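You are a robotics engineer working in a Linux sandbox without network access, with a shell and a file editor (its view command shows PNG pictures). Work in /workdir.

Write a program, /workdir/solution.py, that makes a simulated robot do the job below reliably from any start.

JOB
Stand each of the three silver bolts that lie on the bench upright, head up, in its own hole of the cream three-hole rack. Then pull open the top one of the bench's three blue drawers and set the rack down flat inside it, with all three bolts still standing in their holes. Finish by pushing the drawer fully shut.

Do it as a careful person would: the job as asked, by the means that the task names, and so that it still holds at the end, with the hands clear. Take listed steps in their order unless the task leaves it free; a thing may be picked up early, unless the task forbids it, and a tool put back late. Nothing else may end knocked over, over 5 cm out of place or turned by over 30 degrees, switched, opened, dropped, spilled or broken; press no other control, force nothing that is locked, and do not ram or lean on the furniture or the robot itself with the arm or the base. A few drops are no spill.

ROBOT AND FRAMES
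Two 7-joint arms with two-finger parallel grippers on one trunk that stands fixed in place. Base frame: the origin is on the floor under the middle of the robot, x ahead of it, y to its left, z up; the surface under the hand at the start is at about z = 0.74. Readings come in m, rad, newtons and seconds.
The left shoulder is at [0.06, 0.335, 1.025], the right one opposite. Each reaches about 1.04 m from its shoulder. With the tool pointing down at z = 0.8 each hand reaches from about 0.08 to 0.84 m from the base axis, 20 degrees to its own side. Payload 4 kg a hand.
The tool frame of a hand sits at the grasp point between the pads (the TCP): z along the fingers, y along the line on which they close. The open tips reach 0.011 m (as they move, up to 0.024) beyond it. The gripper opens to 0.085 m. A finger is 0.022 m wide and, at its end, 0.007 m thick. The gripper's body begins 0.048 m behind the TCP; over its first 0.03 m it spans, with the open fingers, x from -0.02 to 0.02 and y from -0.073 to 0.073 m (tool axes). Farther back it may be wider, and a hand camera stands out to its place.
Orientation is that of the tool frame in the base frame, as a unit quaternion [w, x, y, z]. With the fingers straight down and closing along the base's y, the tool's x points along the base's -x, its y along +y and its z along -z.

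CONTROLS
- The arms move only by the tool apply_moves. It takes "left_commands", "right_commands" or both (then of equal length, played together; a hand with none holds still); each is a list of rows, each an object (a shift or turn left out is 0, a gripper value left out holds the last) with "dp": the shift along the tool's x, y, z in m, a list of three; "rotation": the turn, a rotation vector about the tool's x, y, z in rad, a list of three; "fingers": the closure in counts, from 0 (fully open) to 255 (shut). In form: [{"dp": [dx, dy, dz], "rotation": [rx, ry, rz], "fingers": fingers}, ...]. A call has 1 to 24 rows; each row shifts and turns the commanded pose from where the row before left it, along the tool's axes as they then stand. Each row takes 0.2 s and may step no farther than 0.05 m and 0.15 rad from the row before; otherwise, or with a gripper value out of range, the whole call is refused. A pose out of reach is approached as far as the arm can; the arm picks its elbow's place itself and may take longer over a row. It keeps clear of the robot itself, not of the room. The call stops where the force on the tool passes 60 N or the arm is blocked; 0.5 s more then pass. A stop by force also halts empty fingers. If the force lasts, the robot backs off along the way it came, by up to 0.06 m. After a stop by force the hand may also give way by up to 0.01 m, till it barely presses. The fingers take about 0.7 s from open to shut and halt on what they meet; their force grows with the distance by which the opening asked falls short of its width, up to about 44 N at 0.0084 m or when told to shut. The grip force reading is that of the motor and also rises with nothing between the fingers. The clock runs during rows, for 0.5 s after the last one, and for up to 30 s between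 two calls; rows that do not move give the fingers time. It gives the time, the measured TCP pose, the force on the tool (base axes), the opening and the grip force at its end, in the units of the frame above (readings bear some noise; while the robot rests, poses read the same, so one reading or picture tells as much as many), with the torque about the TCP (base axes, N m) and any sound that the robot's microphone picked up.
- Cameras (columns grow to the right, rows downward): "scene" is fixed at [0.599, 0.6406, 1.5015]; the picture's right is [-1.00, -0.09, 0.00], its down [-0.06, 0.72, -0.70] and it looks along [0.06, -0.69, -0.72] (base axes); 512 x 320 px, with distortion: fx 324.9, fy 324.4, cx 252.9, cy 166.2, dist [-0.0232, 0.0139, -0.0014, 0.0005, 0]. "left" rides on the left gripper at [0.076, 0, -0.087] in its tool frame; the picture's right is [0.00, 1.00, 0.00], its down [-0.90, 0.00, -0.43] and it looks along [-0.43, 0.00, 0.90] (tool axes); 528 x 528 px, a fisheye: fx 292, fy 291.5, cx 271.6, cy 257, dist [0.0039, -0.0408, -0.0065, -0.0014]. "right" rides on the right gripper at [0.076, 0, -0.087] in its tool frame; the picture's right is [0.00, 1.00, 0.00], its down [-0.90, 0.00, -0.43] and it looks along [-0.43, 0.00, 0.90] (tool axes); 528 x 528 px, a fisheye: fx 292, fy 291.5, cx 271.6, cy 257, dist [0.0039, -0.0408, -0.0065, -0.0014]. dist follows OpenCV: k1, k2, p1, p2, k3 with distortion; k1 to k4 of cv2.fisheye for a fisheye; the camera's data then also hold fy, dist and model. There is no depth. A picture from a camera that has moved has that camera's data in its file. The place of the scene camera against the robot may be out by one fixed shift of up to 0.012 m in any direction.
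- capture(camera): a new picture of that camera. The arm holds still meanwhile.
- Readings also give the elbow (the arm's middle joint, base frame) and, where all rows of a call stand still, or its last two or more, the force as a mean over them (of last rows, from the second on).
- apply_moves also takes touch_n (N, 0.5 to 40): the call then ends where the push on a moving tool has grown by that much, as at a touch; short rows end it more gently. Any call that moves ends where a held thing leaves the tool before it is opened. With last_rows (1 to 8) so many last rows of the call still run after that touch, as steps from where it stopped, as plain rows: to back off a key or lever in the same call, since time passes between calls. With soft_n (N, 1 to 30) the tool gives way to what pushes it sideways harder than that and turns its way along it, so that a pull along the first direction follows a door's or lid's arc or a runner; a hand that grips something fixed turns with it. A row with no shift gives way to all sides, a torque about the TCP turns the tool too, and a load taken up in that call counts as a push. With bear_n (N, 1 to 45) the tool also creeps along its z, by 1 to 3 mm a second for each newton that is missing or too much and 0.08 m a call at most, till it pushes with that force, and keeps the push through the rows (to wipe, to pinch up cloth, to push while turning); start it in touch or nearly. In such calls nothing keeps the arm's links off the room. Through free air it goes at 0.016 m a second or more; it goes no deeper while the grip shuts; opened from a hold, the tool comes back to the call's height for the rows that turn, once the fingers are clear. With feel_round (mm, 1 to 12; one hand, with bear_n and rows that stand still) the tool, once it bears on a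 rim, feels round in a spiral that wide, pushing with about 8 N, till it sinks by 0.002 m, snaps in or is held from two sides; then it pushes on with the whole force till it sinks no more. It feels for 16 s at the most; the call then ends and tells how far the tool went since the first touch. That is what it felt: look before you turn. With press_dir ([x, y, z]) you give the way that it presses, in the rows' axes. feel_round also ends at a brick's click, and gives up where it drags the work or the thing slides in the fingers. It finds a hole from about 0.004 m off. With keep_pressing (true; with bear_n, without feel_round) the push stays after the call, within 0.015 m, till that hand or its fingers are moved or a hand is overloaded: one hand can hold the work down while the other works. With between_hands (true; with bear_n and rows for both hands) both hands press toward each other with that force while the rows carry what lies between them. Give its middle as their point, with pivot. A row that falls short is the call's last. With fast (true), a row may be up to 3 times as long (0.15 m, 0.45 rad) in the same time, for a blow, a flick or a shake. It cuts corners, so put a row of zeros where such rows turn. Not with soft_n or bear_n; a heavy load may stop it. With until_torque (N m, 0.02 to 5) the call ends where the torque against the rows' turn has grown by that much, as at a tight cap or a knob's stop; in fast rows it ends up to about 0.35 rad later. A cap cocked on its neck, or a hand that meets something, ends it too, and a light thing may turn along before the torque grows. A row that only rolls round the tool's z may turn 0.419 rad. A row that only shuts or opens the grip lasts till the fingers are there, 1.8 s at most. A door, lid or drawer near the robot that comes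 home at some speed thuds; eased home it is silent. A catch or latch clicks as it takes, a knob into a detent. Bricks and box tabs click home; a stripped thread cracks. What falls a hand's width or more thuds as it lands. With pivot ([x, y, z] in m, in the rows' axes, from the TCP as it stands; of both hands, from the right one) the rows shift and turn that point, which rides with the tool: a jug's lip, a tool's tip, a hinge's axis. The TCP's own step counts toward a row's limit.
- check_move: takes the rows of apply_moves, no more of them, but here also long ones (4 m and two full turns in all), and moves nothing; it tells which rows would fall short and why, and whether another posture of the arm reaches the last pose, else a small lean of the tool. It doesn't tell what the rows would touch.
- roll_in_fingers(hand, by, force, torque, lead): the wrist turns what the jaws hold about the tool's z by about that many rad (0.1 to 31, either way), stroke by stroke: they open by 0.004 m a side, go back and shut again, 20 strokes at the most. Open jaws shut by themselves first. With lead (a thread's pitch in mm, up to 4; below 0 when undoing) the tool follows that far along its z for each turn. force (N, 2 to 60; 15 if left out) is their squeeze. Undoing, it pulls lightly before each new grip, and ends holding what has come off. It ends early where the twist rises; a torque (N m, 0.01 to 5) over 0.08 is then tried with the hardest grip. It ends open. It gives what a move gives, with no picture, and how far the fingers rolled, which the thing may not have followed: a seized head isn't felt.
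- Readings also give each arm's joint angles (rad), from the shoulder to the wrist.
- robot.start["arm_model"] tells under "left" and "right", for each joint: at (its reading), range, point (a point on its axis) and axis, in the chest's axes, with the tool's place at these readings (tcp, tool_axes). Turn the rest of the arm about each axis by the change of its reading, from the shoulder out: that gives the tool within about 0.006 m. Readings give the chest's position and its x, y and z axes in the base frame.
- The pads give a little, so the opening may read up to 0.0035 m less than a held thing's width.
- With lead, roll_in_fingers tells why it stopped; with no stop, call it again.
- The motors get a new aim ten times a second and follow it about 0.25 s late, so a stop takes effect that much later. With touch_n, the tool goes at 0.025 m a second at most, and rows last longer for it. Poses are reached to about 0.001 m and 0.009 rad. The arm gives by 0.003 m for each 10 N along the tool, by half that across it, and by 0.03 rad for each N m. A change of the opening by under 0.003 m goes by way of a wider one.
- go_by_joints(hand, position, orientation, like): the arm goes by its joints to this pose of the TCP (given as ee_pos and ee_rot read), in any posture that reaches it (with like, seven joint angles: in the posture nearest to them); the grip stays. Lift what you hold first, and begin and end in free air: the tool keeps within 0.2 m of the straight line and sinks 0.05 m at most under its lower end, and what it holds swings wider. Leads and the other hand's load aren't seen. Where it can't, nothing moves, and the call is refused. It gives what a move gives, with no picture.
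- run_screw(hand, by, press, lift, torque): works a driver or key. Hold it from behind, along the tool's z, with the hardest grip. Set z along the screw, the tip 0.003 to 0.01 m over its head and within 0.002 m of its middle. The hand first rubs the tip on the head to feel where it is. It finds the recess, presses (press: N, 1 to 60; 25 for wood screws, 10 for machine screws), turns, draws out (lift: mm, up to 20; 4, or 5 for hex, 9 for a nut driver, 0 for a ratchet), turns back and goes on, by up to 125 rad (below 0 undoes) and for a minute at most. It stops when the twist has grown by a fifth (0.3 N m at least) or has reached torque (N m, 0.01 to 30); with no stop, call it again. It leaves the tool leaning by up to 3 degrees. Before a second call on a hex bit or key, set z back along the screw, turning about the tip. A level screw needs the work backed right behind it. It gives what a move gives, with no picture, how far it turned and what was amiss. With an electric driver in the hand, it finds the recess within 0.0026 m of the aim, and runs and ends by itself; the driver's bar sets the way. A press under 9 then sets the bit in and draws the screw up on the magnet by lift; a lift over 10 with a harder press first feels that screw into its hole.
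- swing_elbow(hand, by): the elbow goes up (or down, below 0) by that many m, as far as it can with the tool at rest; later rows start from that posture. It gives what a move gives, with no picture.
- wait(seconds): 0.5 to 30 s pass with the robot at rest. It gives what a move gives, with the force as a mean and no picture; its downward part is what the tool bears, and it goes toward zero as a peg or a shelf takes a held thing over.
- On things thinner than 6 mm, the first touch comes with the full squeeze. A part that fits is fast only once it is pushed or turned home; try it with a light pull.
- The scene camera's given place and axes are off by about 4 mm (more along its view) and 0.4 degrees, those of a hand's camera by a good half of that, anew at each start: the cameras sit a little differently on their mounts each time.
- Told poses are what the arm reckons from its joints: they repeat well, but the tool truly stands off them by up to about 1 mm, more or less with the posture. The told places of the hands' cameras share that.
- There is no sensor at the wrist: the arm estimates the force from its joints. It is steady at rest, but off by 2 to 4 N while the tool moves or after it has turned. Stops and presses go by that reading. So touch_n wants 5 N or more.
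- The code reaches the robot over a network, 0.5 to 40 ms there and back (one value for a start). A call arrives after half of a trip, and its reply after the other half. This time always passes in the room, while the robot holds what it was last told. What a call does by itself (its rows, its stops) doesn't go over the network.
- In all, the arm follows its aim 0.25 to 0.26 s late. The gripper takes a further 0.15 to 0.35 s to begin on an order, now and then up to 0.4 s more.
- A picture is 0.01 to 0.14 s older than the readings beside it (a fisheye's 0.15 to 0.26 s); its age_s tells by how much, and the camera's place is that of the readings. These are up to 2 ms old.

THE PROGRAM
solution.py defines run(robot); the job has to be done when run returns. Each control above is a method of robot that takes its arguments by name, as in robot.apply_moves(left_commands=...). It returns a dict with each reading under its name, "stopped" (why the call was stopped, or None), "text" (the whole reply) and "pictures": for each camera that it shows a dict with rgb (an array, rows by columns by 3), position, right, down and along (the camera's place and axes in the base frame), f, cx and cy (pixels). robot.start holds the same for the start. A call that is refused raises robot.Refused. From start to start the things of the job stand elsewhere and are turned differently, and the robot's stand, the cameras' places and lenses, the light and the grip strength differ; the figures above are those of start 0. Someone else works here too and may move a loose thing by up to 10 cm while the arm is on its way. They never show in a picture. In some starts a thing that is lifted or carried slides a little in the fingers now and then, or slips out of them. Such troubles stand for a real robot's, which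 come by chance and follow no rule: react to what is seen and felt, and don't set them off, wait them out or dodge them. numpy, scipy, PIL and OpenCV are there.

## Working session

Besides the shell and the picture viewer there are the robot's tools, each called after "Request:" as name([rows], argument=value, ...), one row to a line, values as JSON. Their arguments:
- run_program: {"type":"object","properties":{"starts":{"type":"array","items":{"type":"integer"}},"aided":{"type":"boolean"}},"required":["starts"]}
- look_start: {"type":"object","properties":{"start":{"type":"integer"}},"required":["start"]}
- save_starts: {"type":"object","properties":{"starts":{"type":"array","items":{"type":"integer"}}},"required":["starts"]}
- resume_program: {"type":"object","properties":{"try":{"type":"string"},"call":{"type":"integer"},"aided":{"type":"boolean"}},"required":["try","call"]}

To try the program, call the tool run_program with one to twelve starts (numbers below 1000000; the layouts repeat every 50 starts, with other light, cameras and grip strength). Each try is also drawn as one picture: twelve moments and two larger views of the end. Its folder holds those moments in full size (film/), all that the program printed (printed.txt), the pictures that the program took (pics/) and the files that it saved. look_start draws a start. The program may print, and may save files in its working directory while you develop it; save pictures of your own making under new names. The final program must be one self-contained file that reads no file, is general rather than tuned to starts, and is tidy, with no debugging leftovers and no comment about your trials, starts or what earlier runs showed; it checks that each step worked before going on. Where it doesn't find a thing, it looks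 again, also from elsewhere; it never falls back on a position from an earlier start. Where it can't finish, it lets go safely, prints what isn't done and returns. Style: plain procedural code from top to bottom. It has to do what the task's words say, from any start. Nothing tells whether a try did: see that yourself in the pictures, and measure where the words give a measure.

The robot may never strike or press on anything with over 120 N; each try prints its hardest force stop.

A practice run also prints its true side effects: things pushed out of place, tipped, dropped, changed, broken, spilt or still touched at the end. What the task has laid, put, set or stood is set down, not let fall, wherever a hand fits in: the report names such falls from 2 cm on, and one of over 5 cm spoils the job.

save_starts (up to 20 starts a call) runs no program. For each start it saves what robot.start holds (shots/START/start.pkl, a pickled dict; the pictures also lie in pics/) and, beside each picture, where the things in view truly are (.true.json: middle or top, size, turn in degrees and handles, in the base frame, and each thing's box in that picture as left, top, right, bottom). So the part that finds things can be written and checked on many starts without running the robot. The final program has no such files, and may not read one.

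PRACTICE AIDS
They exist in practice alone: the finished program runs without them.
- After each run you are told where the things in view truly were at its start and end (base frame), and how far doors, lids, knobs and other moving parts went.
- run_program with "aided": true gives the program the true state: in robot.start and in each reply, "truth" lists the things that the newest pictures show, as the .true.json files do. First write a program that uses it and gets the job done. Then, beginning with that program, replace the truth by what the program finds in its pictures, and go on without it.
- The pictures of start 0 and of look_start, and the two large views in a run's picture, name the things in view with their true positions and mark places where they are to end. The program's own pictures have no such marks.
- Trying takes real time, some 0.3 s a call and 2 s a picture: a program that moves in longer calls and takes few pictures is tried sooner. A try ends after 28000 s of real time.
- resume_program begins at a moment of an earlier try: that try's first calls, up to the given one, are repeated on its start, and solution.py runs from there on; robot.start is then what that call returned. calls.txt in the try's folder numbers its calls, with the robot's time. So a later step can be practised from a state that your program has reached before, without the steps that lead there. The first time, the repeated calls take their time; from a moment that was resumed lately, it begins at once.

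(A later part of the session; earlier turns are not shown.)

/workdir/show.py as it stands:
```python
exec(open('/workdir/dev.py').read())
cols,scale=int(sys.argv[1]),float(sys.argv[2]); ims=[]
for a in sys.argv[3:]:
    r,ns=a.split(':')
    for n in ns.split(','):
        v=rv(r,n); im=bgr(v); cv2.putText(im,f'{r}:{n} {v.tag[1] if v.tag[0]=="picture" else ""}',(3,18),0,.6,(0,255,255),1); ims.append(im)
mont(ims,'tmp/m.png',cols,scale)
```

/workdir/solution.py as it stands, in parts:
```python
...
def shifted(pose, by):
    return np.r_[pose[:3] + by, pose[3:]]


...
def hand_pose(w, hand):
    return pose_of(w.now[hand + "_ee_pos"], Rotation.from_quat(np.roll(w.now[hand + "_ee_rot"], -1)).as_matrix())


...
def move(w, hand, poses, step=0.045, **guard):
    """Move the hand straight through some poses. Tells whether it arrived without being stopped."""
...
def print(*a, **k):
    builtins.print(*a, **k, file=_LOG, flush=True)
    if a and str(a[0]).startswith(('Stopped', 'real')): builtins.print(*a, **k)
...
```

Request:
run_program(starts=[65,67,69,71,73,75,76,83,84,87,153,154], aided=true)

```text
start 65: the program ran to its end; ended at 275 s after 147 calls; force stops 0; side effects: none; picture: runs/024_start65/film.png
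truly, at the start (base frame, m): bolt middle [0.65, -0.421, 0.749], turned 12.0 degrees; first rack hole top [0.886, -0.14, 0.748], turned 139.0 degrees; bolt middle [0.535, -0.384, 0.749], turned 48.0 degrees; second rack hole top [0.831, -0.204, 0.748], turned 139.0 degrees; bolt middle [0.724, -0.068, 0.749], turned 75.0 degrees; third rack hole top [0.775, -0.269, 0.748], turned 139.0 degrees; top bench drawer middle [0.892, -0.114, 0.604], slid to 0.0 (shut 0.0, open 0.42); rotor rack middle [0.831, -0.204, 0.76], turned 139.0 degrees; bare stator core middle [0.704, -0.523, 0.76], turned -144.0 degrees
truly, at the end (base frame, m): top bench drawer middle [0.892, -0.114, 0.604], slid to -0.0 (shut 0.0, open 0.42); ball bearing middle [0.569, -0.626, 0.745], turned -1.0 degrees; end shield middle [0.513, -0.909, 0.755], turned 133.0 degrees; ball bearing middle [0.407, -0.965, 0.745], turned 60.0 degrees; wound stator middle [0.661, -0.803, 0.793], turned -116.0 degrees; ball bearing middle [0.64, -0.633, 0.745], turned 131.0 degrees; tester power switch middle [0.389, -1.075, 0.803], turned to 0.0 degrees (shut 0.0, open 90.0)
truly, parts that move: top bench drawer slides from 0 (shut) to 420 (open) mm: 0 at the start, 0 to 259.5 on the way, -0 at the end; tester power switch turns from 0 (shut) to 90 (open) degrees: 0 at the start, 0 to 0 on the way, 0 at the end; kitchen scale tare button slides from 0 (shut) to 2 (open) mm: -0 at the start, -0 to -0 on the way, -0 at the end; middle bench drawer slides from 0 (shut) to 420 (open) mm: 0 at the start, 0 to 0 on the way, 0 at the end
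real 322 cpu 30

start 67: the program ran to its end; ended at 262 s after 131 calls; force stops 0; side effects: none; picture: runs/024_start67/film.png
truly, at the start (base frame, m): bolt middle [0.745, -0.026, 0.749], turned 50.0 degrees; first rack hole top [0.716, -0.183, 0.748], turned -79.0 degrees; bolt middle [0.626, -0.326, 0.749], turned -11.0 degrees; second rack hole top [0.8, -0.166, 0.748], turned -79.0 degrees; bolt middle [0.582, -0.221, 0.749], turned -17.0 degrees; third rack hole top [0.883, -0.15, 0.748], turned -79.0 degrees; top bench drawer middle [0.892, -0.114, 0.604], slid to 0.0 (shut 0.0, open 0.42); rotor rack middle [0.8, -0.166, 0.76], turned -79.0 degrees; bare stator core middle [0.704, -0.523, 0.76], turned -144.0 degrees
truly, at the end (base frame, m): top bench drawer middle [0.892, -0.114, 0.604], slid to 0.0 (shut 0.0, open 0.42); ball bearing middle [0.569, -0.626, 0.745], turned -1.0 degrees; end shield middle [0.513, -0.909, 0.755], turned 133.0 degrees; ball bearing middle [0.407, -0.965, 0.745], turned 60.0 degrees; wound stator middle [0.661, -0.803, 0.793], turned -116.0 degrees; ball bearing middle [0.64, -0.633, 0.745], turned 131.0 degrees; tester power switch middle [0.389, -1.075, 0.803], turned to 0.0 degrees (shut 0.0, open 90.0)
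truly, parts that move: top bench drawer slides from 0 (shut) to 420 (open) mm: 0 at the start, 0 to 259.7 on the way, 0 at the end; kitchen scale tare button slides from 0 (shut) to 2 (open) mm: -0 at the start, -0 to -0 on the way, -0 at the end; middle bench drawer slides from 0 (shut) to 420 (open) mm: 0 at the start, 0 to 0 on the way, 0 at the end; bottom bench drawer slides from 0 (shut) to 420 (open) mm: 0 at the start, 0 to 0 on the way, 0 at the end; tester power switch turns from 0 (shut) to 90 (open) degrees: 0 at the start, 0 to 0 on the way, 0 at the end
real 308 cpu 21

start 69: the program ran to its end; ended at 307 s after 173 calls; force stops 0; side effects: none; picture: runs/024_start69/film.png
truly, at the start (base frame, m): bolt middle [0.626, -0.44, 0.749], turned -135.0 degrees; first rack hole top [0.883, -0.159, 0.748], turned -18.0 degrees; bolt middle [0.724, -0.054, 0.749], turned -151.0 degrees; second rack hole top [0.909, -0.078, 0.748], turned -18.0 degrees; bolt middle [0.641, -0.277, 0.749], turned -57.0 degrees; third rack hole top [0.935, 0.002, 0.748], turned -18.0 degrees; top bench drawer middle [0.892, -0.114, 0.604], slid to 0.0 (shut 0.0, open 0.42); rotor rack middle [0.909, -0.078, 0.76], turned -18.0 degrees; bare stator core middle [0.704, -0.523, 0.76], turned -144.0 degrees; bare stator core middle [0.825, -0.417, 0.76], turned -57.0 degrees; ball bearing middle [0.569, -0.626, 0.745], turned -1.0 degrees; ball bearing middle [0.64, -0.633, 0.745], turned 131.0 degrees; kitchen scale tare button middle [0.897, -0.282, 0.759], slid to -0.0 (shut 0.0, open 0.002)
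truly, at the end (base frame, m): top bench drawer middle [0.892, -0.114, 0.604], slid to -0.0 (shut 0.0, open 0.42); ball bearing middle [0.569, -0.626, 0.745], turned -1.0 degrees; end shield middle [0.513, -0.909, 0.755], turned 133.0 degrees; ball bearing middle [0.407, -0.965, 0.745], turned 60.0 degrees; wound stator middle [0.661, -0.803, 0.793], turned -116.0 degrees; ball bearing middle [0.64, -0.633, 0.745], turned 131.0 degrees; tester power switch middle [0.389, -1.075, 0.803], turned to 0.0 degrees (shut 0.0, open 90.0); bare stator core middle [0.166, -1.057, 0.76], turned 0.0 degrees
truly, parts that move: top bench drawer slides from 0 (shut) to 420 (open) mm: 0 at the start, 0 to 259.5 on the way, -0 at the end; kitchen scale tare button slides from 0 (shut) to 2 (open) mm: -0 at the start, -0 to -0 on the way, -0 at the end; tester power switch turns from 0 (shut) to 90 (open) degrees: 0 at the start, 0 to 0 on the way, 0 at the end; middle bench drawer slides from 0 (shut) to 420 (open) mm: 0 at the start, 0 to 0 on the way, 0 at the end; bottom bench drawer slides from 0 (shut) to 420 (open) mm: 0 at the start, 0 to 0 on the way, 0 at the end
real 363 cpu 33

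start 71: the program ran to its end; ended at 222 s after 124 calls; force stops 0; side effects: none; picture: runs/024_start71/film.png
truly, at the start (base frame, m): bolt middle [0.612, -0.472, 0.749], turned -177.0 degrees; first rack hole top [0.769, -0.266, 0.748], turned 150.0 degrees; bolt middle [0.565, -0.295, 0.749], turned 161.0 degrees; second rack hole top [0.727, -0.339, 0.748], turned 150.0 degrees; bolt middle [0.603, -0.26, 0.749], turned 147.0 degrees; third rack hole top [0.685, -0.413, 0.748], turned 150.0 degrees; top bench drawer middle [0.928, -0.15, 0.604], slid to 0.0 (shut 0.0, open 0.42); rotor rack middle [0.727, -0.339, 0.76], turned 150.0 degrees; bare stator core middle [0.74, -0.558, 0.76], turned -144.0 degrees; ball bearing middle [0.605, -0.661, 0.745], turned -1.0 degrees; ball bearing middle [0.675, -0.668, 0.745], turned 131.0 degrees
truly, at the end (base frame, m): top bench drawer middle [0.928, -0.15, 0.604], slid to 0.0 (shut 0.0, open 0.42); ball bearing middle [0.605, -0.661, 0.745], turned -1.0 degrees; ball bearing middle [0.442, -1.001, 0.745], turned 60.0 degrees; end shield middle [0.548, -0.944, 0.755], turned 133.0 degrees; ball bearing middle [0.675, -0.668, 0.745], turned 131.0 degrees; wound stator middle [0.696, -0.838, 0.793], turned -116.0 degrees; tester power switch middle [0.424, -1.11, 0.803], turned to 0.0 degrees (shut 0.0, open 90.0)
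truly, parts that move: top bench drawer slides from 0 (shut) to 420 (open) mm: 0 at the start, 0 to 260.1 on the way, 0 at the end; kitchen scale tare button slides from 0 (shut) to 2 (open) mm: -0 at the start, -0 to -0 on the way, -0 at the end; middle bench drawer slides from 0 (shut) to 420 (open) mm: 0 at the start, 0 to 0 on the way, 0 at the end; tester power switch turns from 0 (shut) to 90 (open) degrees: 0 at the start, 0 to 0 on the way, 0 at the end
real 275 cpu 25

start 73: the program ran to its end; ended at 251 s after 133 calls; force stops 0; side effects: none; picture: runs/024_start73/film.png
truly, at the start (base frame, m): bolt middle [0.742, -0.332, 0.749], turned 91.0 degrees; first rack hole top [0.732, -0.058, 0.748], turned -117.0 degrees; bolt middle [0.579, -0.342, 0.749], turned -80.0 degrees; second rack hole top [0.808, -0.097, 0.748], turned -117.0 degrees; bolt middle [0.677, -0.39, 0.749], turned -44.0 degrees; third rack hole top [0.884, -0.135, 0.748], turned -117.0 degrees; top bench drawer middle [0.892, -0.114, 0.604], slid to 0.0 (shut 0.0, open 0.42); rotor rack middle [0.808, -0.097, 0.76], turned -117.0 degrees
truly, at the end (base frame, m): top bench drawer middle [0.892, -0.114, 0.604], slid to -0.0 (shut 0.0, open 0.42); ball bearing middle [0.569, -0.626, 0.745], turned -1.0 degrees; end shield middle [0.513, -0.909, 0.755], turned 133.0 degrees; ball bearing middle [0.407, -0.965, 0.745], turned 60.0 degrees; wound stator middle [0.661, -0.803, 0.793], turned -116.0 degrees; ball bearing middle [0.64, -0.633, 0.745], turned 131.0 degrees; tester power switch middle [0.389, -1.075, 0.803], turned to 0.0 degrees (shut 0.0, open 90.0)
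truly, parts that move: top bench drawer slides from 0 (shut) to 420 (open) mm: 0 at the start, 0 to 258 on the way, -0 at the end; kitchen scale tare button slides from 0 (shut) to 2 (open) mm: -0 at the start, -0 to -0 on the way, -0 at the end; middle bench drawer slides from 0 (shut) to 420 (open) mm: 0 at the start, 0 to 0 on the way, 0 at the end; bottom bench drawer slides from 0 (shut) to 420 (open) mm: 0 at the start, 0 to 0 on the way, 0 at the end; tester power switch turns from 0 (shut) to 90 (open) degrees: 0 at the start, 0 to 0 on the way, 0 at the end
real 280 cpu 23

start 75: the program ran to its end; ended at 280 s after 149 calls; force stops 0; side effects: none; picture: runs/024_start75/film.png
truly, at the start (base frame, m): bolt middle [0.596, -0.385, 0.749], turned -54.0 degrees; first rack hole top [0.827, -0.169, 0.748], turned -73.0 degrees; bolt middle [0.553, -0.322, 0.749], turned -166.0 degrees; second rack hole top [0.908, -0.144, 0.748], turned -73.0 degrees; bolt middle [0.648, -0.325, 0.749], turned 77.0 degrees; third rack hole top [0.989, -0.12, 0.748], turned -73.0 degrees; top bench drawer middle [0.928, -0.15, 0.604], slid to 0.0 (shut 0.0, open 0.42); rotor rack middle [0.908, -0.144, 0.76], turned -73.0 degrees
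truly, at the end (base frame, m): bolt middle [0.834, -0.184, 0.604], turned -160.0 degrees; bolt middle [0.893, -0.125, 0.604], turned -163.0 degrees; bolt middle [0.953, -0.062, 0.604], turned 171.0 degrees; top bench drawer middle [0.928, -0.15, 0.604], slid to 0.0 (shut 0.0, open 0.42); rotor rack middle [0.897, -0.124, 0.587], turned -45.0 degrees; ball bearing middle [0.605, -0.661, 0.745], turned -1.0 degrees; ball bearing middle [0.442, -1.001, 0.745], turned 60.0 degrees; end shield middle [0.548, -0.944, 0.755], turned 133.0 degrees; ball bearing middle [0.675, -0.668, 0.745], turned 131.0 degrees; wound stator middle [0.696, -0.838, 0.793], turned -116.0 degrees; tester power switch middle [0.424, -1.11, 0.803], turned to 0.0 degrees (shut 0.0, open 90.0)
truly, parts that move: top bench drawer slides from 0 (shut) to 420 (open) mm: 0 at the start, 0 to 257.6 on the way, 0 at the end; kitchen scale tare button slides from 0 (shut) to 2 (open) mm: -0 at the start, -0 to -0 on the way, -0 at the end; middle bench drawer slides from 0 (shut) to 420 (open) mm: 0 at the start, 0 to 0 on the way, 0 at the end; tester power switch turns from 0 (shut) to 90 (open) degrees: 0 at the start, 0 to 0 on the way, 0 at the end; bottom bench drawer slides from 0 (shut) to 420 (open) mm: 0 at the start, 0 to 0 on the way, 0 at the end
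real 314 cpu 34

start 76: the program ran to its end; ended at 313 s after 164 calls; force stops 0; side effects: none; picture: runs/024_start76/film.png
truly, at the start (base frame, m): bolt middle [0.668, -0.316, 0.749], turned 123.0 degrees; first rack hole top [0.895, 0.001, 0.748], turned 155.0 degrees; bolt middle [0.683, -0.143, 0.749], turned 140.0 degrees; second rack hole top [0.859, -0.076, 0.748], turned 155.0 degrees; bolt middle [0.583, -0.204, 0.749], turned 58.0 degrees; third rack hole top [0.823, -0.153, 0.748], turned 155.0 degrees; top bench drawer middle [0.892, -0.114, 0.604], slid to 0.0 (shut 0.0, open 0.42); rotor rack middle [0.859, -0.076, 0.76], turned 155.0 degrees; bare stator core middle [0.704, -0.523, 0.76], turned -144.0 degrees
truly, at the end (base frame, m): top bench drawer middle [0.892, -0.114, 0.604], slid to 0.0 (shut 0.0, open 0.42); ball bearing middle [0.569, -0.626, 0.745], turned -1.0 degrees; end shield middle [0.513, -0.909, 0.755], turned 133.0 degrees; ball bearing middle [0.407, -0.965, 0.745], turned 60.0 degrees; wound stator middle [0.661, -0.803, 0.793], turned -116.0 degrees; ball bearing middle [0.64, -0.633, 0.745], turned 131.0 degrees; tester power switch middle [0.389, -1.075, 0.803], turned to 0.0 degrees (shut 0.0, open 90.0)
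truly, parts that move: top bench drawer slides from 0 (shut) to 420 (open) mm: 0 at the start, 0 to 258.9 on the way, 0 at the end; tester power switch turns from 0 (shut) to 90 (open) degrees: 0 at the start, 0 to 0 on the way, 0 at the end; kitchen scale tare button slides from 0 (shut) to 2 (open) mm: -0 at the start, -0 to -0 on the way, -0 at the end; middle bench drawer slides from 0 (shut) to 420 (open) mm: 0 at the start, 0 to 0 on the way, 0 at the end; bottom bench drawer slides from 0 (shut) to 420 (open) mm: 0 at the start, 0 to 0 on the way, 0 at the end
real 320 cpu 37

start 83: the program ran to its end; ended at 301 s after 170 calls; force stops 0; side effects: none; picture: runs/024_start83/film.png
truly, at the start (base frame, m): bolt middle [0.691, -0.213, 0.749], turned 104.0 degrees; first rack hole top [0.982, -0.03, 0.748], turned 44.0 degrees; bolt middle [0.631, -0.287, 0.749], turned -93.0 degrees; second rack hole top [0.923, 0.031, 0.748], turned 44.0 degrees; bolt middle [0.735, -0.083, 0.749], turned 146.0 degrees; third rack hole top [0.865, 0.093, 0.748], turned 44.0 degrees; top bench drawer middle [0.928, -0.079, 0.604], slid to 0.0 (shut 0.0, open 0.42); rotor rack middle [0.923, 0.031, 0.76], turned 44.0 degrees; bare stator core middle [0.74, -0.487, 0.76], turned -144.0 degrees
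truly, at the end (base frame, m): top bench drawer middle [0.928, -0.079, 0.604], slid to -0.0 (shut 0.0, open 0.42); ball bearing middle [0.442, -0.93, 0.745], turned 60.0 degrees; end shield middle [0.548, -0.873, 0.755], turned 133.0 degrees; tester power switch middle [0.424, -1.039, 0.803], turned to 0.0 degrees (shut 0.0, open 90.0); ball bearing middle [0.605, -0.59, 0.745], turned -1.0 degrees; bare stator core middle [0.202, -1.022, 0.76], turned 0.0 degrees; wound stator middle [0.696, -0.767, 0.793], turned -116.0 degrees; ball bearing middle [0.675, -0.598, 0.745], turned 131.0 degrees
truly, parts that move: top bench drawer slides from 0 (shut) to 420 (open) mm: 0 at the start, 0 to 260 on the way, -0 at the end; kitchen scale tare button slides from 0 (shut) to 2 (open) mm: -0 at the start, -0 to -0 on the way, -0 at the end; middle bench drawer slides from 0 (shut) to 420 (open) mm: 0 at the start, 0 to 0 on the way, 0 at the end; bottom bench drawer slides from 0 (shut) to 420 (open) mm: 0 at the start, 0 to 0 on the way, 0 at the end; tester power switch turns from 0 (shut) to 90 (open) degrees: 0 at the start, 0 to 0 on the way, 0 at the end
real 318 cpu 31

start 84: the program ran to its end; ended at 360 s after 194 calls; force stops 0; side effects: none; picture: runs/024_start84/film.png
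truly, at the start (base frame, m): bolt middle [0.807, -0.152, 0.749], turned -41.0 degrees; first rack hole top [0.963, -0.083, 0.748], turned -12.0 degrees; bolt middle [0.755, -0.177, 0.749], turned -99.0 degrees; second rack hole top [0.98, 0.0, 0.748], turned -12.0 degrees; bolt middle [0.625, -0.345, 0.749], turned -177.0 degrees; third rack hole top [0.997, 0.083, 0.748], turned -12.0 degrees; top bench drawer middle [0.928, -0.15, 0.604], slid to 0.0 (shut 0.0, open 0.42); rotor rack middle [0.98, 0.0, 0.76], turned -12.0 degrees
truly, at the end (base frame, m): top bench drawer middle [0.928, -0.15, 0.604], slid to -0.0 (shut 0.0, open 0.42); ball bearing middle [0.605, -0.661, 0.745], turned -1.0 degrees; ball bearing middle [0.442, -1.001, 0.745], turned 60.0 degrees; end shield middle [0.548, -0.944, 0.755], turned 133.0 degrees; ball bearing middle [0.675, -0.668, 0.745], turned 131.0 degrees; wound stator middle [0.696, -0.838, 0.793], turned -116.0 degrees; tester power switch middle [0.424, -1.11, 0.803], turned to 0.0 degrees (shut 0.0, open 90.0)
truly, parts that move: top bench drawer slides from 0 (shut) to 420 (open) mm: 0 at the start, 0 to 259 on the way, -0 at the end; tester power switch turns from 0 (shut) to 90 (open) degrees: 0 at the start, 0 to 0 on the way, 0 at the end; kitchen scale tare button slides from 0 (shut) to 2 (open) mm: -0 at the start, -0 to -0 on the way, -0 at the end; middle bench drawer slides from 0 (shut) to 420 (open) mm: 0 at the start, 0 to 0 on the way, 0 at the end; bottom bench drawer slides from 0 (shut) to 420 (open) mm: 0 at the start, 0 to 0 on the way, 0 at the end
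real 380 cpu 38

start 87: the program ran to its end; ended at 285 s after 151 calls; force stops 0; side effects: none; picture: runs/024_start87/film.png
truly, at the start (base frame, m): bolt middle [0.693, -0.313, 0.749], turned 25.0 degrees; first rack hole top [0.913, 0.066, 0.748], turned -146.0 degrees; bolt middle [0.624, -0.279, 0.749], turned -58.0 degrees; second rack hole top [0.96, -0.005, 0.748], turned -146.0 degrees; bolt middle [0.764, -0.123, 0.749], turned 7.0 degrees; third rack hole top [1.007, -0.076, 0.748], turned -146.0 degrees; top bench drawer middle [0.963, -0.114, 0.604], slid to 0.0 (shut 0.0, open 0.42); rotor rack middle [0.96, -0.005, 0.76], turned -146.0 degrees; ball bearing middle [0.64, -0.626, 0.745], turned -1.0 degrees; end shield middle [0.583, -0.909, 0.755], turned 133.0 degrees; ball bearing middle [0.477, -0.965, 0.745], turned 60.0 degrees; ball bearing middle [0.711, -0.633, 0.745], turned 131.0 degrees; wound stator middle [0.732, -0.803, 0.793], turned -116.0 degrees
truly, at the end (base frame, m): top bench drawer middle [0.963, -0.114, 0.604], slid to -0.0 (shut 0.0, open 0.42); ball bearing middle [0.477, -0.965, 0.745], turned 60.0 degrees; end shield middle [0.583, -0.909, 0.755], turned 133.0 degrees; ball bearing middle [0.64, -0.626, 0.745], turned -1.0 degrees; tester power switch middle [0.46, -1.075, 0.803], turned to 0.0 degrees (shut 0.0, open 90.0); bare stator core middle [0.237, -1.057, 0.76], turned 0.0 degrees; wound stator middle [0.732, -0.803, 0.793], turned -116.0 degrees
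truly, parts that move: top bench drawer slides from 0 (shut) to 420 (open) mm: 0 at the start, 0 to 260.4 on the way, -0 at the end; tester power switch turns from 0 (shut) to 90 (open) degrees: 0 at the start, 0 to 0 on the way, 0 at the end; kitchen scale tare button slides from 0 (shut) to 2 (open) mm: -0 at the start, -0 to -0 on the way, -0 at the end; middle bench drawer slides from 0 (shut) to 420 (open) mm: 0 at the start, 0 to 0 on the way, 0 at the end
real 316 cpu 29

start 153: the program ran to its end; ended at 284 s after 149 calls; force stops 0; side effects: none; picture: runs/024_start153/film.png
truly, at the start (base frame, m): bolt middle [0.687, 0.154, 0.749], turned 114.0 degrees; first rack hole top [0.736, 0.696, 0.748], turned 145.0 degrees; bolt middle [0.648, 0.418, 0.749], turned 98.0 degrees; second rack hole top [0.688, 0.626, 0.748], turned 145.0 degrees; bolt middle [0.574, 0.284, 0.749], turned 157.0 degrees; third rack hole top [0.64, 0.556, 0.748], turned 145.0 degrees; top bench drawer middle [0.712, 0.6, 0.604], slid to 0.0 (shut 0.0, open 0.42); rotor rack middle [0.688, 0.626, 0.76], turned 145.0 degrees
truly, at the end (base frame, m): top bench drawer middle [0.712, 0.6, 0.604], slid to 0.0 (shut 0.0, open 0.42)
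truly, parts that move: top bench drawer slides from 0 (shut) to 420 (open) mm: 0 at the start, 0 to 260.4 on the way, 0 at the end; kitchen scale tare button slides from 0 (shut) to 2 (open) mm: -0 at the start, -0 to -0 on the way, -0 at the end; middle bench drawer slides from 0 (shut) to 420 (open) mm: 0 at the start, 0 to 0 on the way, 0 at the end; bottom bench drawer slides from 0 (shut) to 420 (open) mm: 0 at the start, 0 to 0 on the way, 0 at the end
  c /= stddev[:, None]
  c /= stddev[None, :]
real 307 cpu 27

start 154: the program ran to its end; ended at 281 s after 137 calls; force stops 0; side effects: none; picture: runs/024_start154/film.png
truly, at the start (base frame, m): bolt middle [0.722, -0.168, 0.749], turned 29.0 degrees; first rack hole top [0.793, 0.259, 0.748], turned 154.0 degrees; bolt middle [0.808, -0.273, 0.749], turned 67.0 degrees; second rack hole top [0.756, 0.183, 0.748], turned 154.0 degrees; bolt middle [0.732, -0.066, 0.749], turned 54.0 degrees; third rack hole top [0.719, 0.106, 0.748], turned 154.0 degrees; top bench drawer middle [0.862, 0.1, 0.604], slid to 0.0 (shut 0.0, open 0.42); rotor rack middle [0.756, 0.183, 0.76], turned 154.0 degrees
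truly, at the end (base frame, m): top bench drawer middle [0.862, 0.1, 0.604], slid to 0.0 (shut 0.0, open 0.42)
truly, parts that move: top bench drawer slides from 0 (shut) to 420 (open) mm: 0 at the start, 0 to 258.2 on the way, 0 at the end; kitchen scale tare button slides from 0 (shut) to 2 (open) mm: -0 at the start, -0 to -0 on the way, -0 at the end; middle bench drawer slides from 0 (shut) to 420 (open) mm: 0 at the start, 0 to 0 on the way, 0 at the end
real 312 cpu 30
```

```bash
cd /workdir && ./ev.sh 24 2>&1 | cut -c1-500
```

```text
153: S in S in S P in D P D P G SLIP@v20 STANDERR@v21 STANDERR@v22 G D P | v25
154: P S in S in S Pno in D D P G D | v23
65: S in S in S SLIP@v17 S in D D G D thud | v24
67: S in S in S in D D G D thud | v20
69: S in S in F S in D D B G G D | v28
71: S in S in S in D D G D thud | v21
73: S in S in S in D D G short@212.0 D | v21
75: S takefail@v9 S in S in S in D D G D | v25
76: S SLIP@v9 S S in S in S in D D G D | v27
83: S in S in F S in D D B G G D thud | v27
84: B G S in S in F S in D D B G G D | v30
87: S in S in S in D D B G G D thud | v27
```

```bash
cd /workdir && grep -A28 'SLIP\|left the tool' runs/024_start153/log.txt | grep -v 'park\|set_fingers' | cut -c1-260 | head -32; echo; grep -B3 -A4 '^ 212.0' runs/024_start73/log.txt | cut -c1-700 | head -12; echo; grep -B6 'take .*False' runs/024_start75/log.txt runs/022_start130/log.txt -h | cut -c1-330; python3 show.py 3 1 24.153:21,22,23 24.153:24,25
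```

```text
       NOTE 210.8 stopped in row 8 (left hand): the held thing left the tool; the commanded pose is now the measured one
 210.8  move  left ([0.6889 0.6255 0.8509 0.4434 -0.0078 0.0018] [0.55 0.6122 0.8509 0.7435 -0.0068 0.0015] [0.4111 0.5989 0.8509 1.044 -0.0059 0.0013] [0.4111 0.5989 0.6309 1.044 -0.0059 0.0013]) 0.03 -> False  at [0.5817 0.6165 0.8508 0.6834 -0.0026 -0.0012]
 213.3 <carry -> [0.5817 0.6165 0.74 1.209] 
 213.3 >inspect_rack 
 217.2   find_rack (v21) [0.5817 0.6165 0.74 1.209] 0.4 () -> [0.6889 0.6254 0.74 0.9719] 
       RACKERR v21 True [-0.0743 0.3802] -0.3 0 [0.689, 0.625, 0.76]
 217.2  see_rack  v21 0.4 -> True 
       STANDERR v21 [True, True, None] [True, True, True]
 217.2  standing_bolts v21 [0.6889 0.6254 0.74 0.9719] -> (True True None) 
       RACKERR v22 True [0.5375 0.6047] -0.4 0 [0.689, 0.625, 0.76]
 221.1  see_rack  v22 0.4 -> True 
       STANDERR v22 [None, True, True] [True, True, True]
 221.1  standing_bolts v22 [0.6895 0.6256 0.74 0.9699] -> (None True True) 
 221.1 <inspect_rack -> v22 
 221.1 plan_transfer  [0.6895 0.6256 0.74 0.9699] <(68, 4)> _ _ 0.075 -> (left ..5.. [0.4113 0.5987 0.567 1.569] ([0.6895 0.6256 0.8484 0.4389 0 0] ..8.. [0.4113 0.5987 0.6004 1.038 0 0] [0.4113 0.5987 0.6754 1.038 0 0])) 
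 221.1 >grip_rack  left ([0.6895 0.6256 0.8484 0.4389 0 0] ..8.. [0.4113 0.5987 0.6004 1.038 0 0] [0.4113 0.5987 0.6754 1.038 0 0])
       RACKERR v23 True [0.519 0.2216] -0.4 0 [0.689, 0.625, 0.76]
 225.1  see_rack  v23 -> True 
 230.2   move  left ([0.6895 0.6252 0.7734 0.4385 0 0]) {'touch_n': 7} -> True  at [0.6892 0.6252 0.773 0.4356 -0.0015 0.0024] F [0.6, 1.4, 0.4] q [-0.43, 1.21, 0.02, 0.65, -0.02, 1.28, 0.01] [None]
 232.3  take  left [0.6895 0.6252 0.7734 0.4385 0 0] 0.04 -> True 
 232.3 <grip_rack -> True 
 232.3 >carry  left [0.6895 0.6252 0.74 0.9696] <(68, 4)> [0.4113 0.5987 0.567 1.569] 0.054 0.075

 205.2  move  right ([0.6816 0.0959 0.598 -4.725 0.2559 0.0009]) 0.004 {'touch_n': 10} -> False  at [0.6823 0.0958 0.6056 1.561 0.2552 0.0013] F [0.2, 0.7, -3.0] q [0.48, 1.58, -0.19, 0.37, -0.04, 1.07, 1.12] ["stopped in row 2 (right hand): the force on the tool changed by as much as was asked; the commanded pose now lies on the row's line, as far along as t", "stopped in row 2 (right hand): the force on the tool changed by as much as was asked; the commanded pose now lies on the row's line, as far along as the tool got"]
 207.4  move  right ([0.6816 0.0959 0.598 -4.725 0.2559 0.0009]) 0.004 {'touch_n': 14} -> True  at [0.6823 0.0959 0.6055 1.558 0.2566 0.0002] F [-3.1, -3.1, 8.5] q [0.48, 1.59, -0.19, 0.37, -0.04, 1.07, 1.12] [None]
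 209.4  set_fingers  right 0.054 -> None 0.0543
 212.0  move  right ([0.6822 0.0958 0.6808 1.56 0.2538 0.0027]) 0.03 -> False  at [0.6808 0.0955 0.6727 1.561 0.2524 0.0013] F [0.3, -1.1, 1.0] q [0.47, 1.44, -0.19, 0.49, -0.04, 1.09, 1.09] [None]
 212.0 <carry -> [0.681 0.0984 0.567 -2.36] 
 212.0 >inspect_rack 
 212.0  park  left -> None 
 213.5  set_fingers  right 0.0853 -> None 0.0851
       RACKERR v20 True [0.3462 0.0031] -0.1 0 [0.682, 0.098, 0.587]
 216.7  see_rack  v20 0.4 -> True 
 216.7  standing_bolts v20 [0.6823 0.098 0.567 -2.358] -> (True True True) 

  37.6  set_fingers  right 0.032 -> None 0.0317
       BOLTERR v9 [ 0.5 -0.5 -2. ] 0.4 close
  40.2  find_bolts  v9 [0.5542 -0.3226 0.747 0.2504 0.07] 0.06 0.78 -> ([0.5536 -0.3223 0.747 0.2697 0.07]) 
  45.1   move  right ([0.5622 -0.3199 0.7674 0.2697 -0.19 0]) {'touch_n': 7} -> True  at [0.562 -0.3203 0.7668 0.2725 -0.1916 0.004] F [-1.5, -1.0, -0.6] q [0.23, 0.92, 0.34, 1.43, -0.26, 1.03, 0.44] [None]
  46.2   set_fingers  right 0 -> None 0.0
  47.5   set_fingers  right 0.0317 -> None 0.032
  48.5  take  right [0.5622 -0.3199 0.7674 0.2697 -0.19 0] 0.01 -> False 
--
  76.3  set_fingers  right 0.032 -> None 0.0325
       BOLTERR v14 [-1.  -0.1 -2. ] 0.2 close
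  80.8  find_bolts  v14 [0.3631 -0.7631 0.747 3.293 0.07] 0.06 0.78 -> ([0.3619 -0.7618 0.747 3.304 0.07]) 
  85.3   move  right ([0.3532 -0.7632 0.7674 3.304 -0.19 0]) {'touch_n': 7} -> True  at [0.3536 -0.7627 0.768 -2.985 -0.1929 0.0011] F [0.4, -0.6, 0.6] q [-1.18, 0.81, -0.16, 1.66, -0.12, 0.61, -1.81] [None]
  86.6   set_fingers  right 0 -> None 0.0
  87.9   set_fingers  right 0.0325 -> None 0.0319
  88.8  take  right [0.3532 -0.7632 0.7674 3.304 -0.19 0] 0.01 -> False 
```

View /workdir/tmp/m.png

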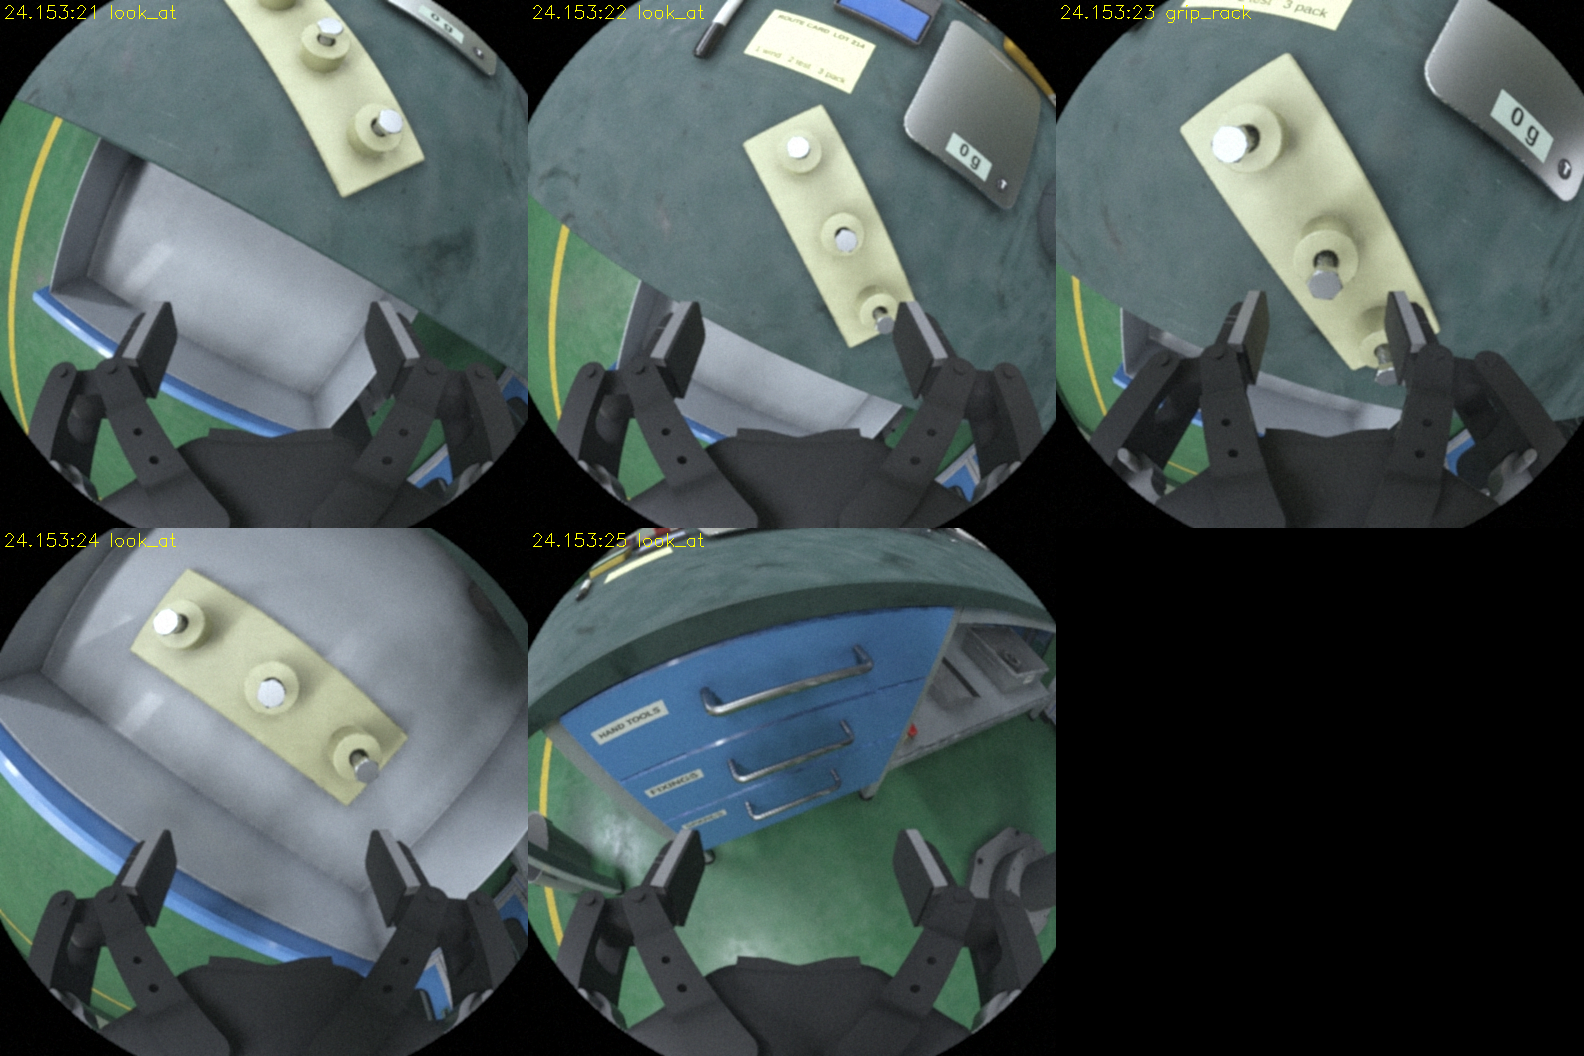

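```bash
cd /workdir && for s in 65 67 71; do grep -B3 -A3 thud runs/024_start$s/log.txt | cut -c1-330; echo; done; for s in 69 76; do grep -B3 -A2 "touch_n': 14" runs/024_start$s/log.txt | tail -6| cut -c1-330; echo; done; grep -A9 'take .*False' runs/024_start75/log.txt runs/022_start130/log.txt -h | grep find_bolts | cut -c1-250;  grep -A14 'take .*False' runs/024_start75/log.txt runs/022_start130/log.txt -h | grep find_bolts | cut -c1-250
```

```text
 246.1  set_fingers  left 0.032 -> None 0.0324
 251.8  move  left ([0.5529 0.2238 0.6487 0.781 0 -0.9]) {'touch_n': 9} -> True  at [0.5527 0.2232 0.649 0.778 -0.0024 -0.9002] F [0.8, 0.1, 1.9] q [0.23, 1.38, 0.54, 2.12, -2.31, 1.49, 1.39] [None]
 253.1  set_fingers  left 0 -> None 0.0115
       NOTE 260.5 heard: thud
 260.5  move  left ([0.7443 0.0307 0.649 0.7851 -0.0021 -0.8974]) 0.001 {'touch_n': 14} -> False  at [0.736 0.039 0.6489 0.7856 -0.0012 -0.8997] F [-1.2, 0.9, 0.2] q [0.48, 1.34, 0.42, 1.48, -2.36, 0.84, 0.89] ['heard: thud', "stopped in row 18 (left hand): the force on the tool changed by as much as was asked; the commanded pos
 261.6  set_fingers  left 0.032 -> None 0.0324
 262.8  >check_drawer 
 262.8   park  right -> None 

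 230.4  set_fingers  left 0.032 -> None 0.0319
 236.9  move  left ([0.5526 0.2238 0.6487 0.7864 0 -0.9]) {'touch_n': 9} -> True  at [0.5525 0.2232 0.6488 0.7884 0.0028 -0.9043] F [1.5, 0.9, 1.0] q [0.17, 1.35, 0.45, 2.12, -2.31, 1.43, 1.46] [None]
 238.2  set_fingers  left 0 -> None 0.0115
       NOTE 245.9 heard: thud
 245.9  move  left ([0.7441 0.0317 0.6493 0.7919 -0.0001 -0.902]) 0.001 {'touch_n': 14} -> False  at [0.7365 0.0392 0.6491 0.7924 0.0009 -0.9044] F [-2.4, 3.2, 2.4] q [0.42, 1.33, 0.31, 1.48, -2.36, 0.79, 0.98] ['heard: thud', "stopped in row 19 (left hand): the force on the tool changed by as much as was asked; the commanded po
 247.2  set_fingers  left 0.032 -> None 0.0319
 249.1  >check_drawer 
 249.1   park  right -> None 

 190.3  set_fingers  left 0.032 -> None 0.0325
 197.4  move  left ([0.588 0.1892 0.6487 0.7873 0 -0.9]) {'touch_n': 9} -> True  at [0.5875 0.1882 0.6485 0.7851 -0.0004 -0.8932] F [0.4, -0.2, 0.8] q [0.13, 1.28, 0.26, 2.03, -2.34, 1.18, 1.48] [None]
 198.5  set_fingers  left 0 -> None 0.0115
       NOTE 206.3 heard: thud
 206.3  move  left ([0.7806 -0.0035 0.6499 0.7821 -0.0109 -0.8928]) 0.001 {'touch_n': 14} -> False  at [0.7724 0.0044 0.6498 0.7841 -0.0086 -0.8966] F [-0.8, 0.0, 1.0] q [0.34, 1.35, 0.11, 1.28, -2.21, 0.56, 0.94] ['heard: thud', "stopped in row 20 (left hand): the force on the tool changed by as much as was asked; the commanded
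 209.1  set_fingers  left 0.032 -> None 0.0325
 210.2  >check_drawer 
 210.2   park  right -> None 

 277.9  set_fingers  left 0.032 -> None 0.0325
 283.6  move  left ([0.5553 0.2257 0.6487 0.7829 0 -0.9]) {'touch_n': 9} -> True  at [0.5557 0.2261 0.6487 0.7851 0.002 -0.8991] F [0.4, -1.5, -0.6] q [0.12, 1.33, 0.4, 2.11, -2.29, 1.36, 1.5] [None]
 285.0  set_fingers  left 0 -> None 0.0116
 292.7  move  left ([0.7469 0.0347 0.649 0.7828 -0.0044 -0.9052]) 0.001 {'touch_n': 14} -> False  at [0.7395 0.0426 0.6489 0.786 -0.0039 -0.9063] F [-0.2, 3.7, 0.9] q [0.37, 1.32, 0.25, 1.47, -2.33, 0.76, 1.01] ["stopped in row 19 (left hand): the force on the tool changed by as much as was asked; the commanded pose now lies on 
 294.0  set_fingers  left 0.032 -> None 0.0319
 295.1  >check_drawer 

 281.5  set_fingers  left 0.032 -> None 0.0325
 287.6  move  left ([0.5552 0.223 0.6487 0.7863 0 -0.9]) {'touch_n': 9} -> True  at [0.5546 0.2226 0.6487 0.7864 0.0005 -0.9004] F [0.6, 1.1, -0.4] q [-0.27, 1.28, -0.09, 2.1, -2.3, 0.97, 1.87] [None]
 288.9  set_fingers  left 0 -> None 0.0116
 296.5  move  left ([0.7469 0.0311 0.6488 0.7848 -0.0045 -0.9032]) 0.001 {'touch_n': 14} -> False  at [0.7379 0.04 0.6483 0.7856 -0.0029 -0.9038] F [-1.1, 1.3, 4.6] q [0.06, 1.34, -0.29, 1.45, -2.41, 0.45, 1.55] ["stopped in row 19 (left hand): the force on the tool changed by as much as was asked; the commanded pose now lies on
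 297.8  set_fingers  left 0.032 -> None 0.0325
 298.9  >check_drawer 

  53.4  find_bolts  v10 [0.8565 -0.1565 0.9828] 0.33 0.85 -> ()  cpu 2.7
  60.9  find_bolts  v11 [0.5552 -0.3804 1.043] 0.33 0.85 -> ([0.5987 -0.3847 0.747 2.226 0.07] [0.6495 -0.3249 0.747 4.494 0.07] [0.5859 -0.2793 0.747 0.1807 0.07])  cpu 3.0
  95.7  find_bolts  v15 [0.6151 -0.6538 0.9868] 0.33 0.85 -> ()  cpu 2.2
 102.2  find_bolts  v16 [0.3388 -0.7286 1.043] 0.33 0.85 -> ([0.4434 -0.7311 0.747 3.297 0.07] [0.1592 -0.6188 0.747 2.323 0.07])  cpu 3.0
```

```bash
cd /workdir && grep -n " 238.2 s" runs/024_start67/calls.txt | cut -c1-120; cat src/[a-g]_*.py > solution.py && cat >> solution.py <<'E'


def run(robot):
    w = SimpleNamespace(robot=robot, now=dict(robot.start))
    hand = 'left'; start = hand_pose(w, hand); d = np.array([0.7071, -0.7071, 0])
    def snd(): return 'THUD' if 'thud' in w.now['text'] else '-'
    def at(): return round(1000 * (0.26 - (hand_pose(w, hand) - start)[:3] @ d), 1)
    for near, fast, slow in [(0.012, 0.018, 0.001), (0.012, 0.006, 0.001), (0.006, 0.018, 0.0005), (0.03, 0.018, 0.002), (0.004, 0.018, 0.0003)] * 3:
        move(w, hand, [shifted(start, d * (0.26 - near))], fast); a = snd(), at()
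        s = []
        for k in range(3):
            move(w, hand, [shifted(hand_pose(w, hand), d * slow * 23.5)], slow, touch_n=14); s.append((snd(), at()))
            if w.now['stopped']: break
        print(near, fast, slow, *a, *[x for y in s for x in y])
        move(w, hand, [shifted(start, d * 0.1)], 0.018)
E
```

```text
122:122 238.2 s apply_moves
```

Request:
resume_program(try="024_start67", call=122, aided=true)

```text
start 67: the program ran to its end; ended at 453 s after 65 calls; force stops 0; side effects: drawer top is still touched; picture: runs/025_start67/film.png
truly, at the start (base frame, m): bolt middle [0.745, -0.026, 0.749], turned 50.0 degrees; first rack hole top [0.716, -0.183, 0.748], turned -79.0 degrees; bolt middle [0.626, -0.326, 0.749], turned -11.0 degrees; second rack hole top [0.8, -0.166, 0.748], turned -79.0 degrees; bolt middle [0.582, -0.221, 0.749], turned -17.0 degrees; third rack hole top [0.883, -0.15, 0.748], turned -79.0 degrees; top bench drawer middle [0.892, -0.114, 0.604], slid to 0.0 (shut 0.0, open 0.42); rotor rack middle [0.8, -0.166, 0.76], turned -79.0 degrees; bare stator core middle [0.704, -0.523, 0.76], turned -144.0 degrees
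truly, at the end (base frame, m): bolt middle [0.692, -0.041, 0.604], turned -162.0 degrees; first rack hole top [0.696, -0.04, 0.575], turned -45.0 degrees; bolt middle [0.752, 0.019, 0.604], turned -161.0 degrees; second rack hole top [0.757, 0.02, 0.575], turned -45.0 degrees; bolt middle [0.815, 0.079, 0.604], turned 174.0 degrees; third rack hole top [0.817, 0.08, 0.575], turned -45.0 degrees; top bench drawer middle [0.787, -0.009, 0.604], slid to 0.1486 (shut 0.0, open 0.42); rotor rack middle [0.757, 0.02, 0.587], turned -45.0 degrees; top bench drawer top [0.828, -0.05, 0.567], turned 135.0 degrees; ball bearing middle [0.569, -0.626, 0.745], turned -1.0 degrees; end shield middle [0.513, -0.909, 0.755], turned 133.0 degrees; ball bearing middle [0.407, -0.965, 0.745], turned 60.0 degrees; wound stator middle [0.661, -0.803, 0.793], turned -116.0 degrees; ball bearing middle [0.64, -0.633, 0.745], turned 131.0 degrees; middle bench drawer middle [0.891, -0.113, 0.454], slid to 0.0 (shut 0.0, open 0.42); tester power switch middle [0.389, -1.075, 0.803], turned to 0.0 degrees (shut 0.0, open 90.0)
truly, parts that move: top bench drawer slides from 0 (shut) to 420 (open) mm: 0 at the start, 0 to 259.7 on the way, 148.6 at the end; kitchen scale tare button slides from 0 (shut) to 2 (open) mm: -0 at the start, -0 to -0 on the way, -0 at the end; middle bench drawer slides from 0 (shut) to 420 (open) mm: 0 at the start, 0 to 0 on the way, 0 at the end; bottom bench drawer slides from 0 (shut) to 420 (open) mm: 0 at the start, 0 to 0 on the way, 0 at the end; tester power switch turns from 0 (shut) to 90 (open) degrees: 0 at the start, 0 to 0 on the way, 0 at the end
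0.012 0.018 0.001 - 11.9 - -0.1
0.012 0.006 0.001 - 11.7 - -0.0
0.006 0.018 0.0005 - 7.0 - -0.2 - -1.4
0.03 0.018 0.002 - 30.1 THUD -1.9
0.004 0.018 0.0003 - 6.2 - 1.5 THUD -2.1 - -2.2
0.012 0.018 0.001 - 15.3 THUD -2.3
0.012 0.006 0.001 - 15.6 - -2.3 - -2.3
0.006 0.018 0.0005 - 7.6 THUD -2.5 - -2.5
0.03 0.018 0.002 - 33.6 THUD -2.5
0.004 0.018 0.0003 - 6.0 - 1.0 - -2.5 - -2.6
0.012 0.018 0.001 - 14.3 - -2.4
0.012 0.006 0.001 - 14.4 THUD -2.3
0.006 0.018 0.0005 - 7.1 - -2.2 - -2.3
0.03 0.018 0.002 - 30.2 - -2.3
0.004 0.018 0.0003 - 3.6 - -0.6 - -2.3 - -2.5
```

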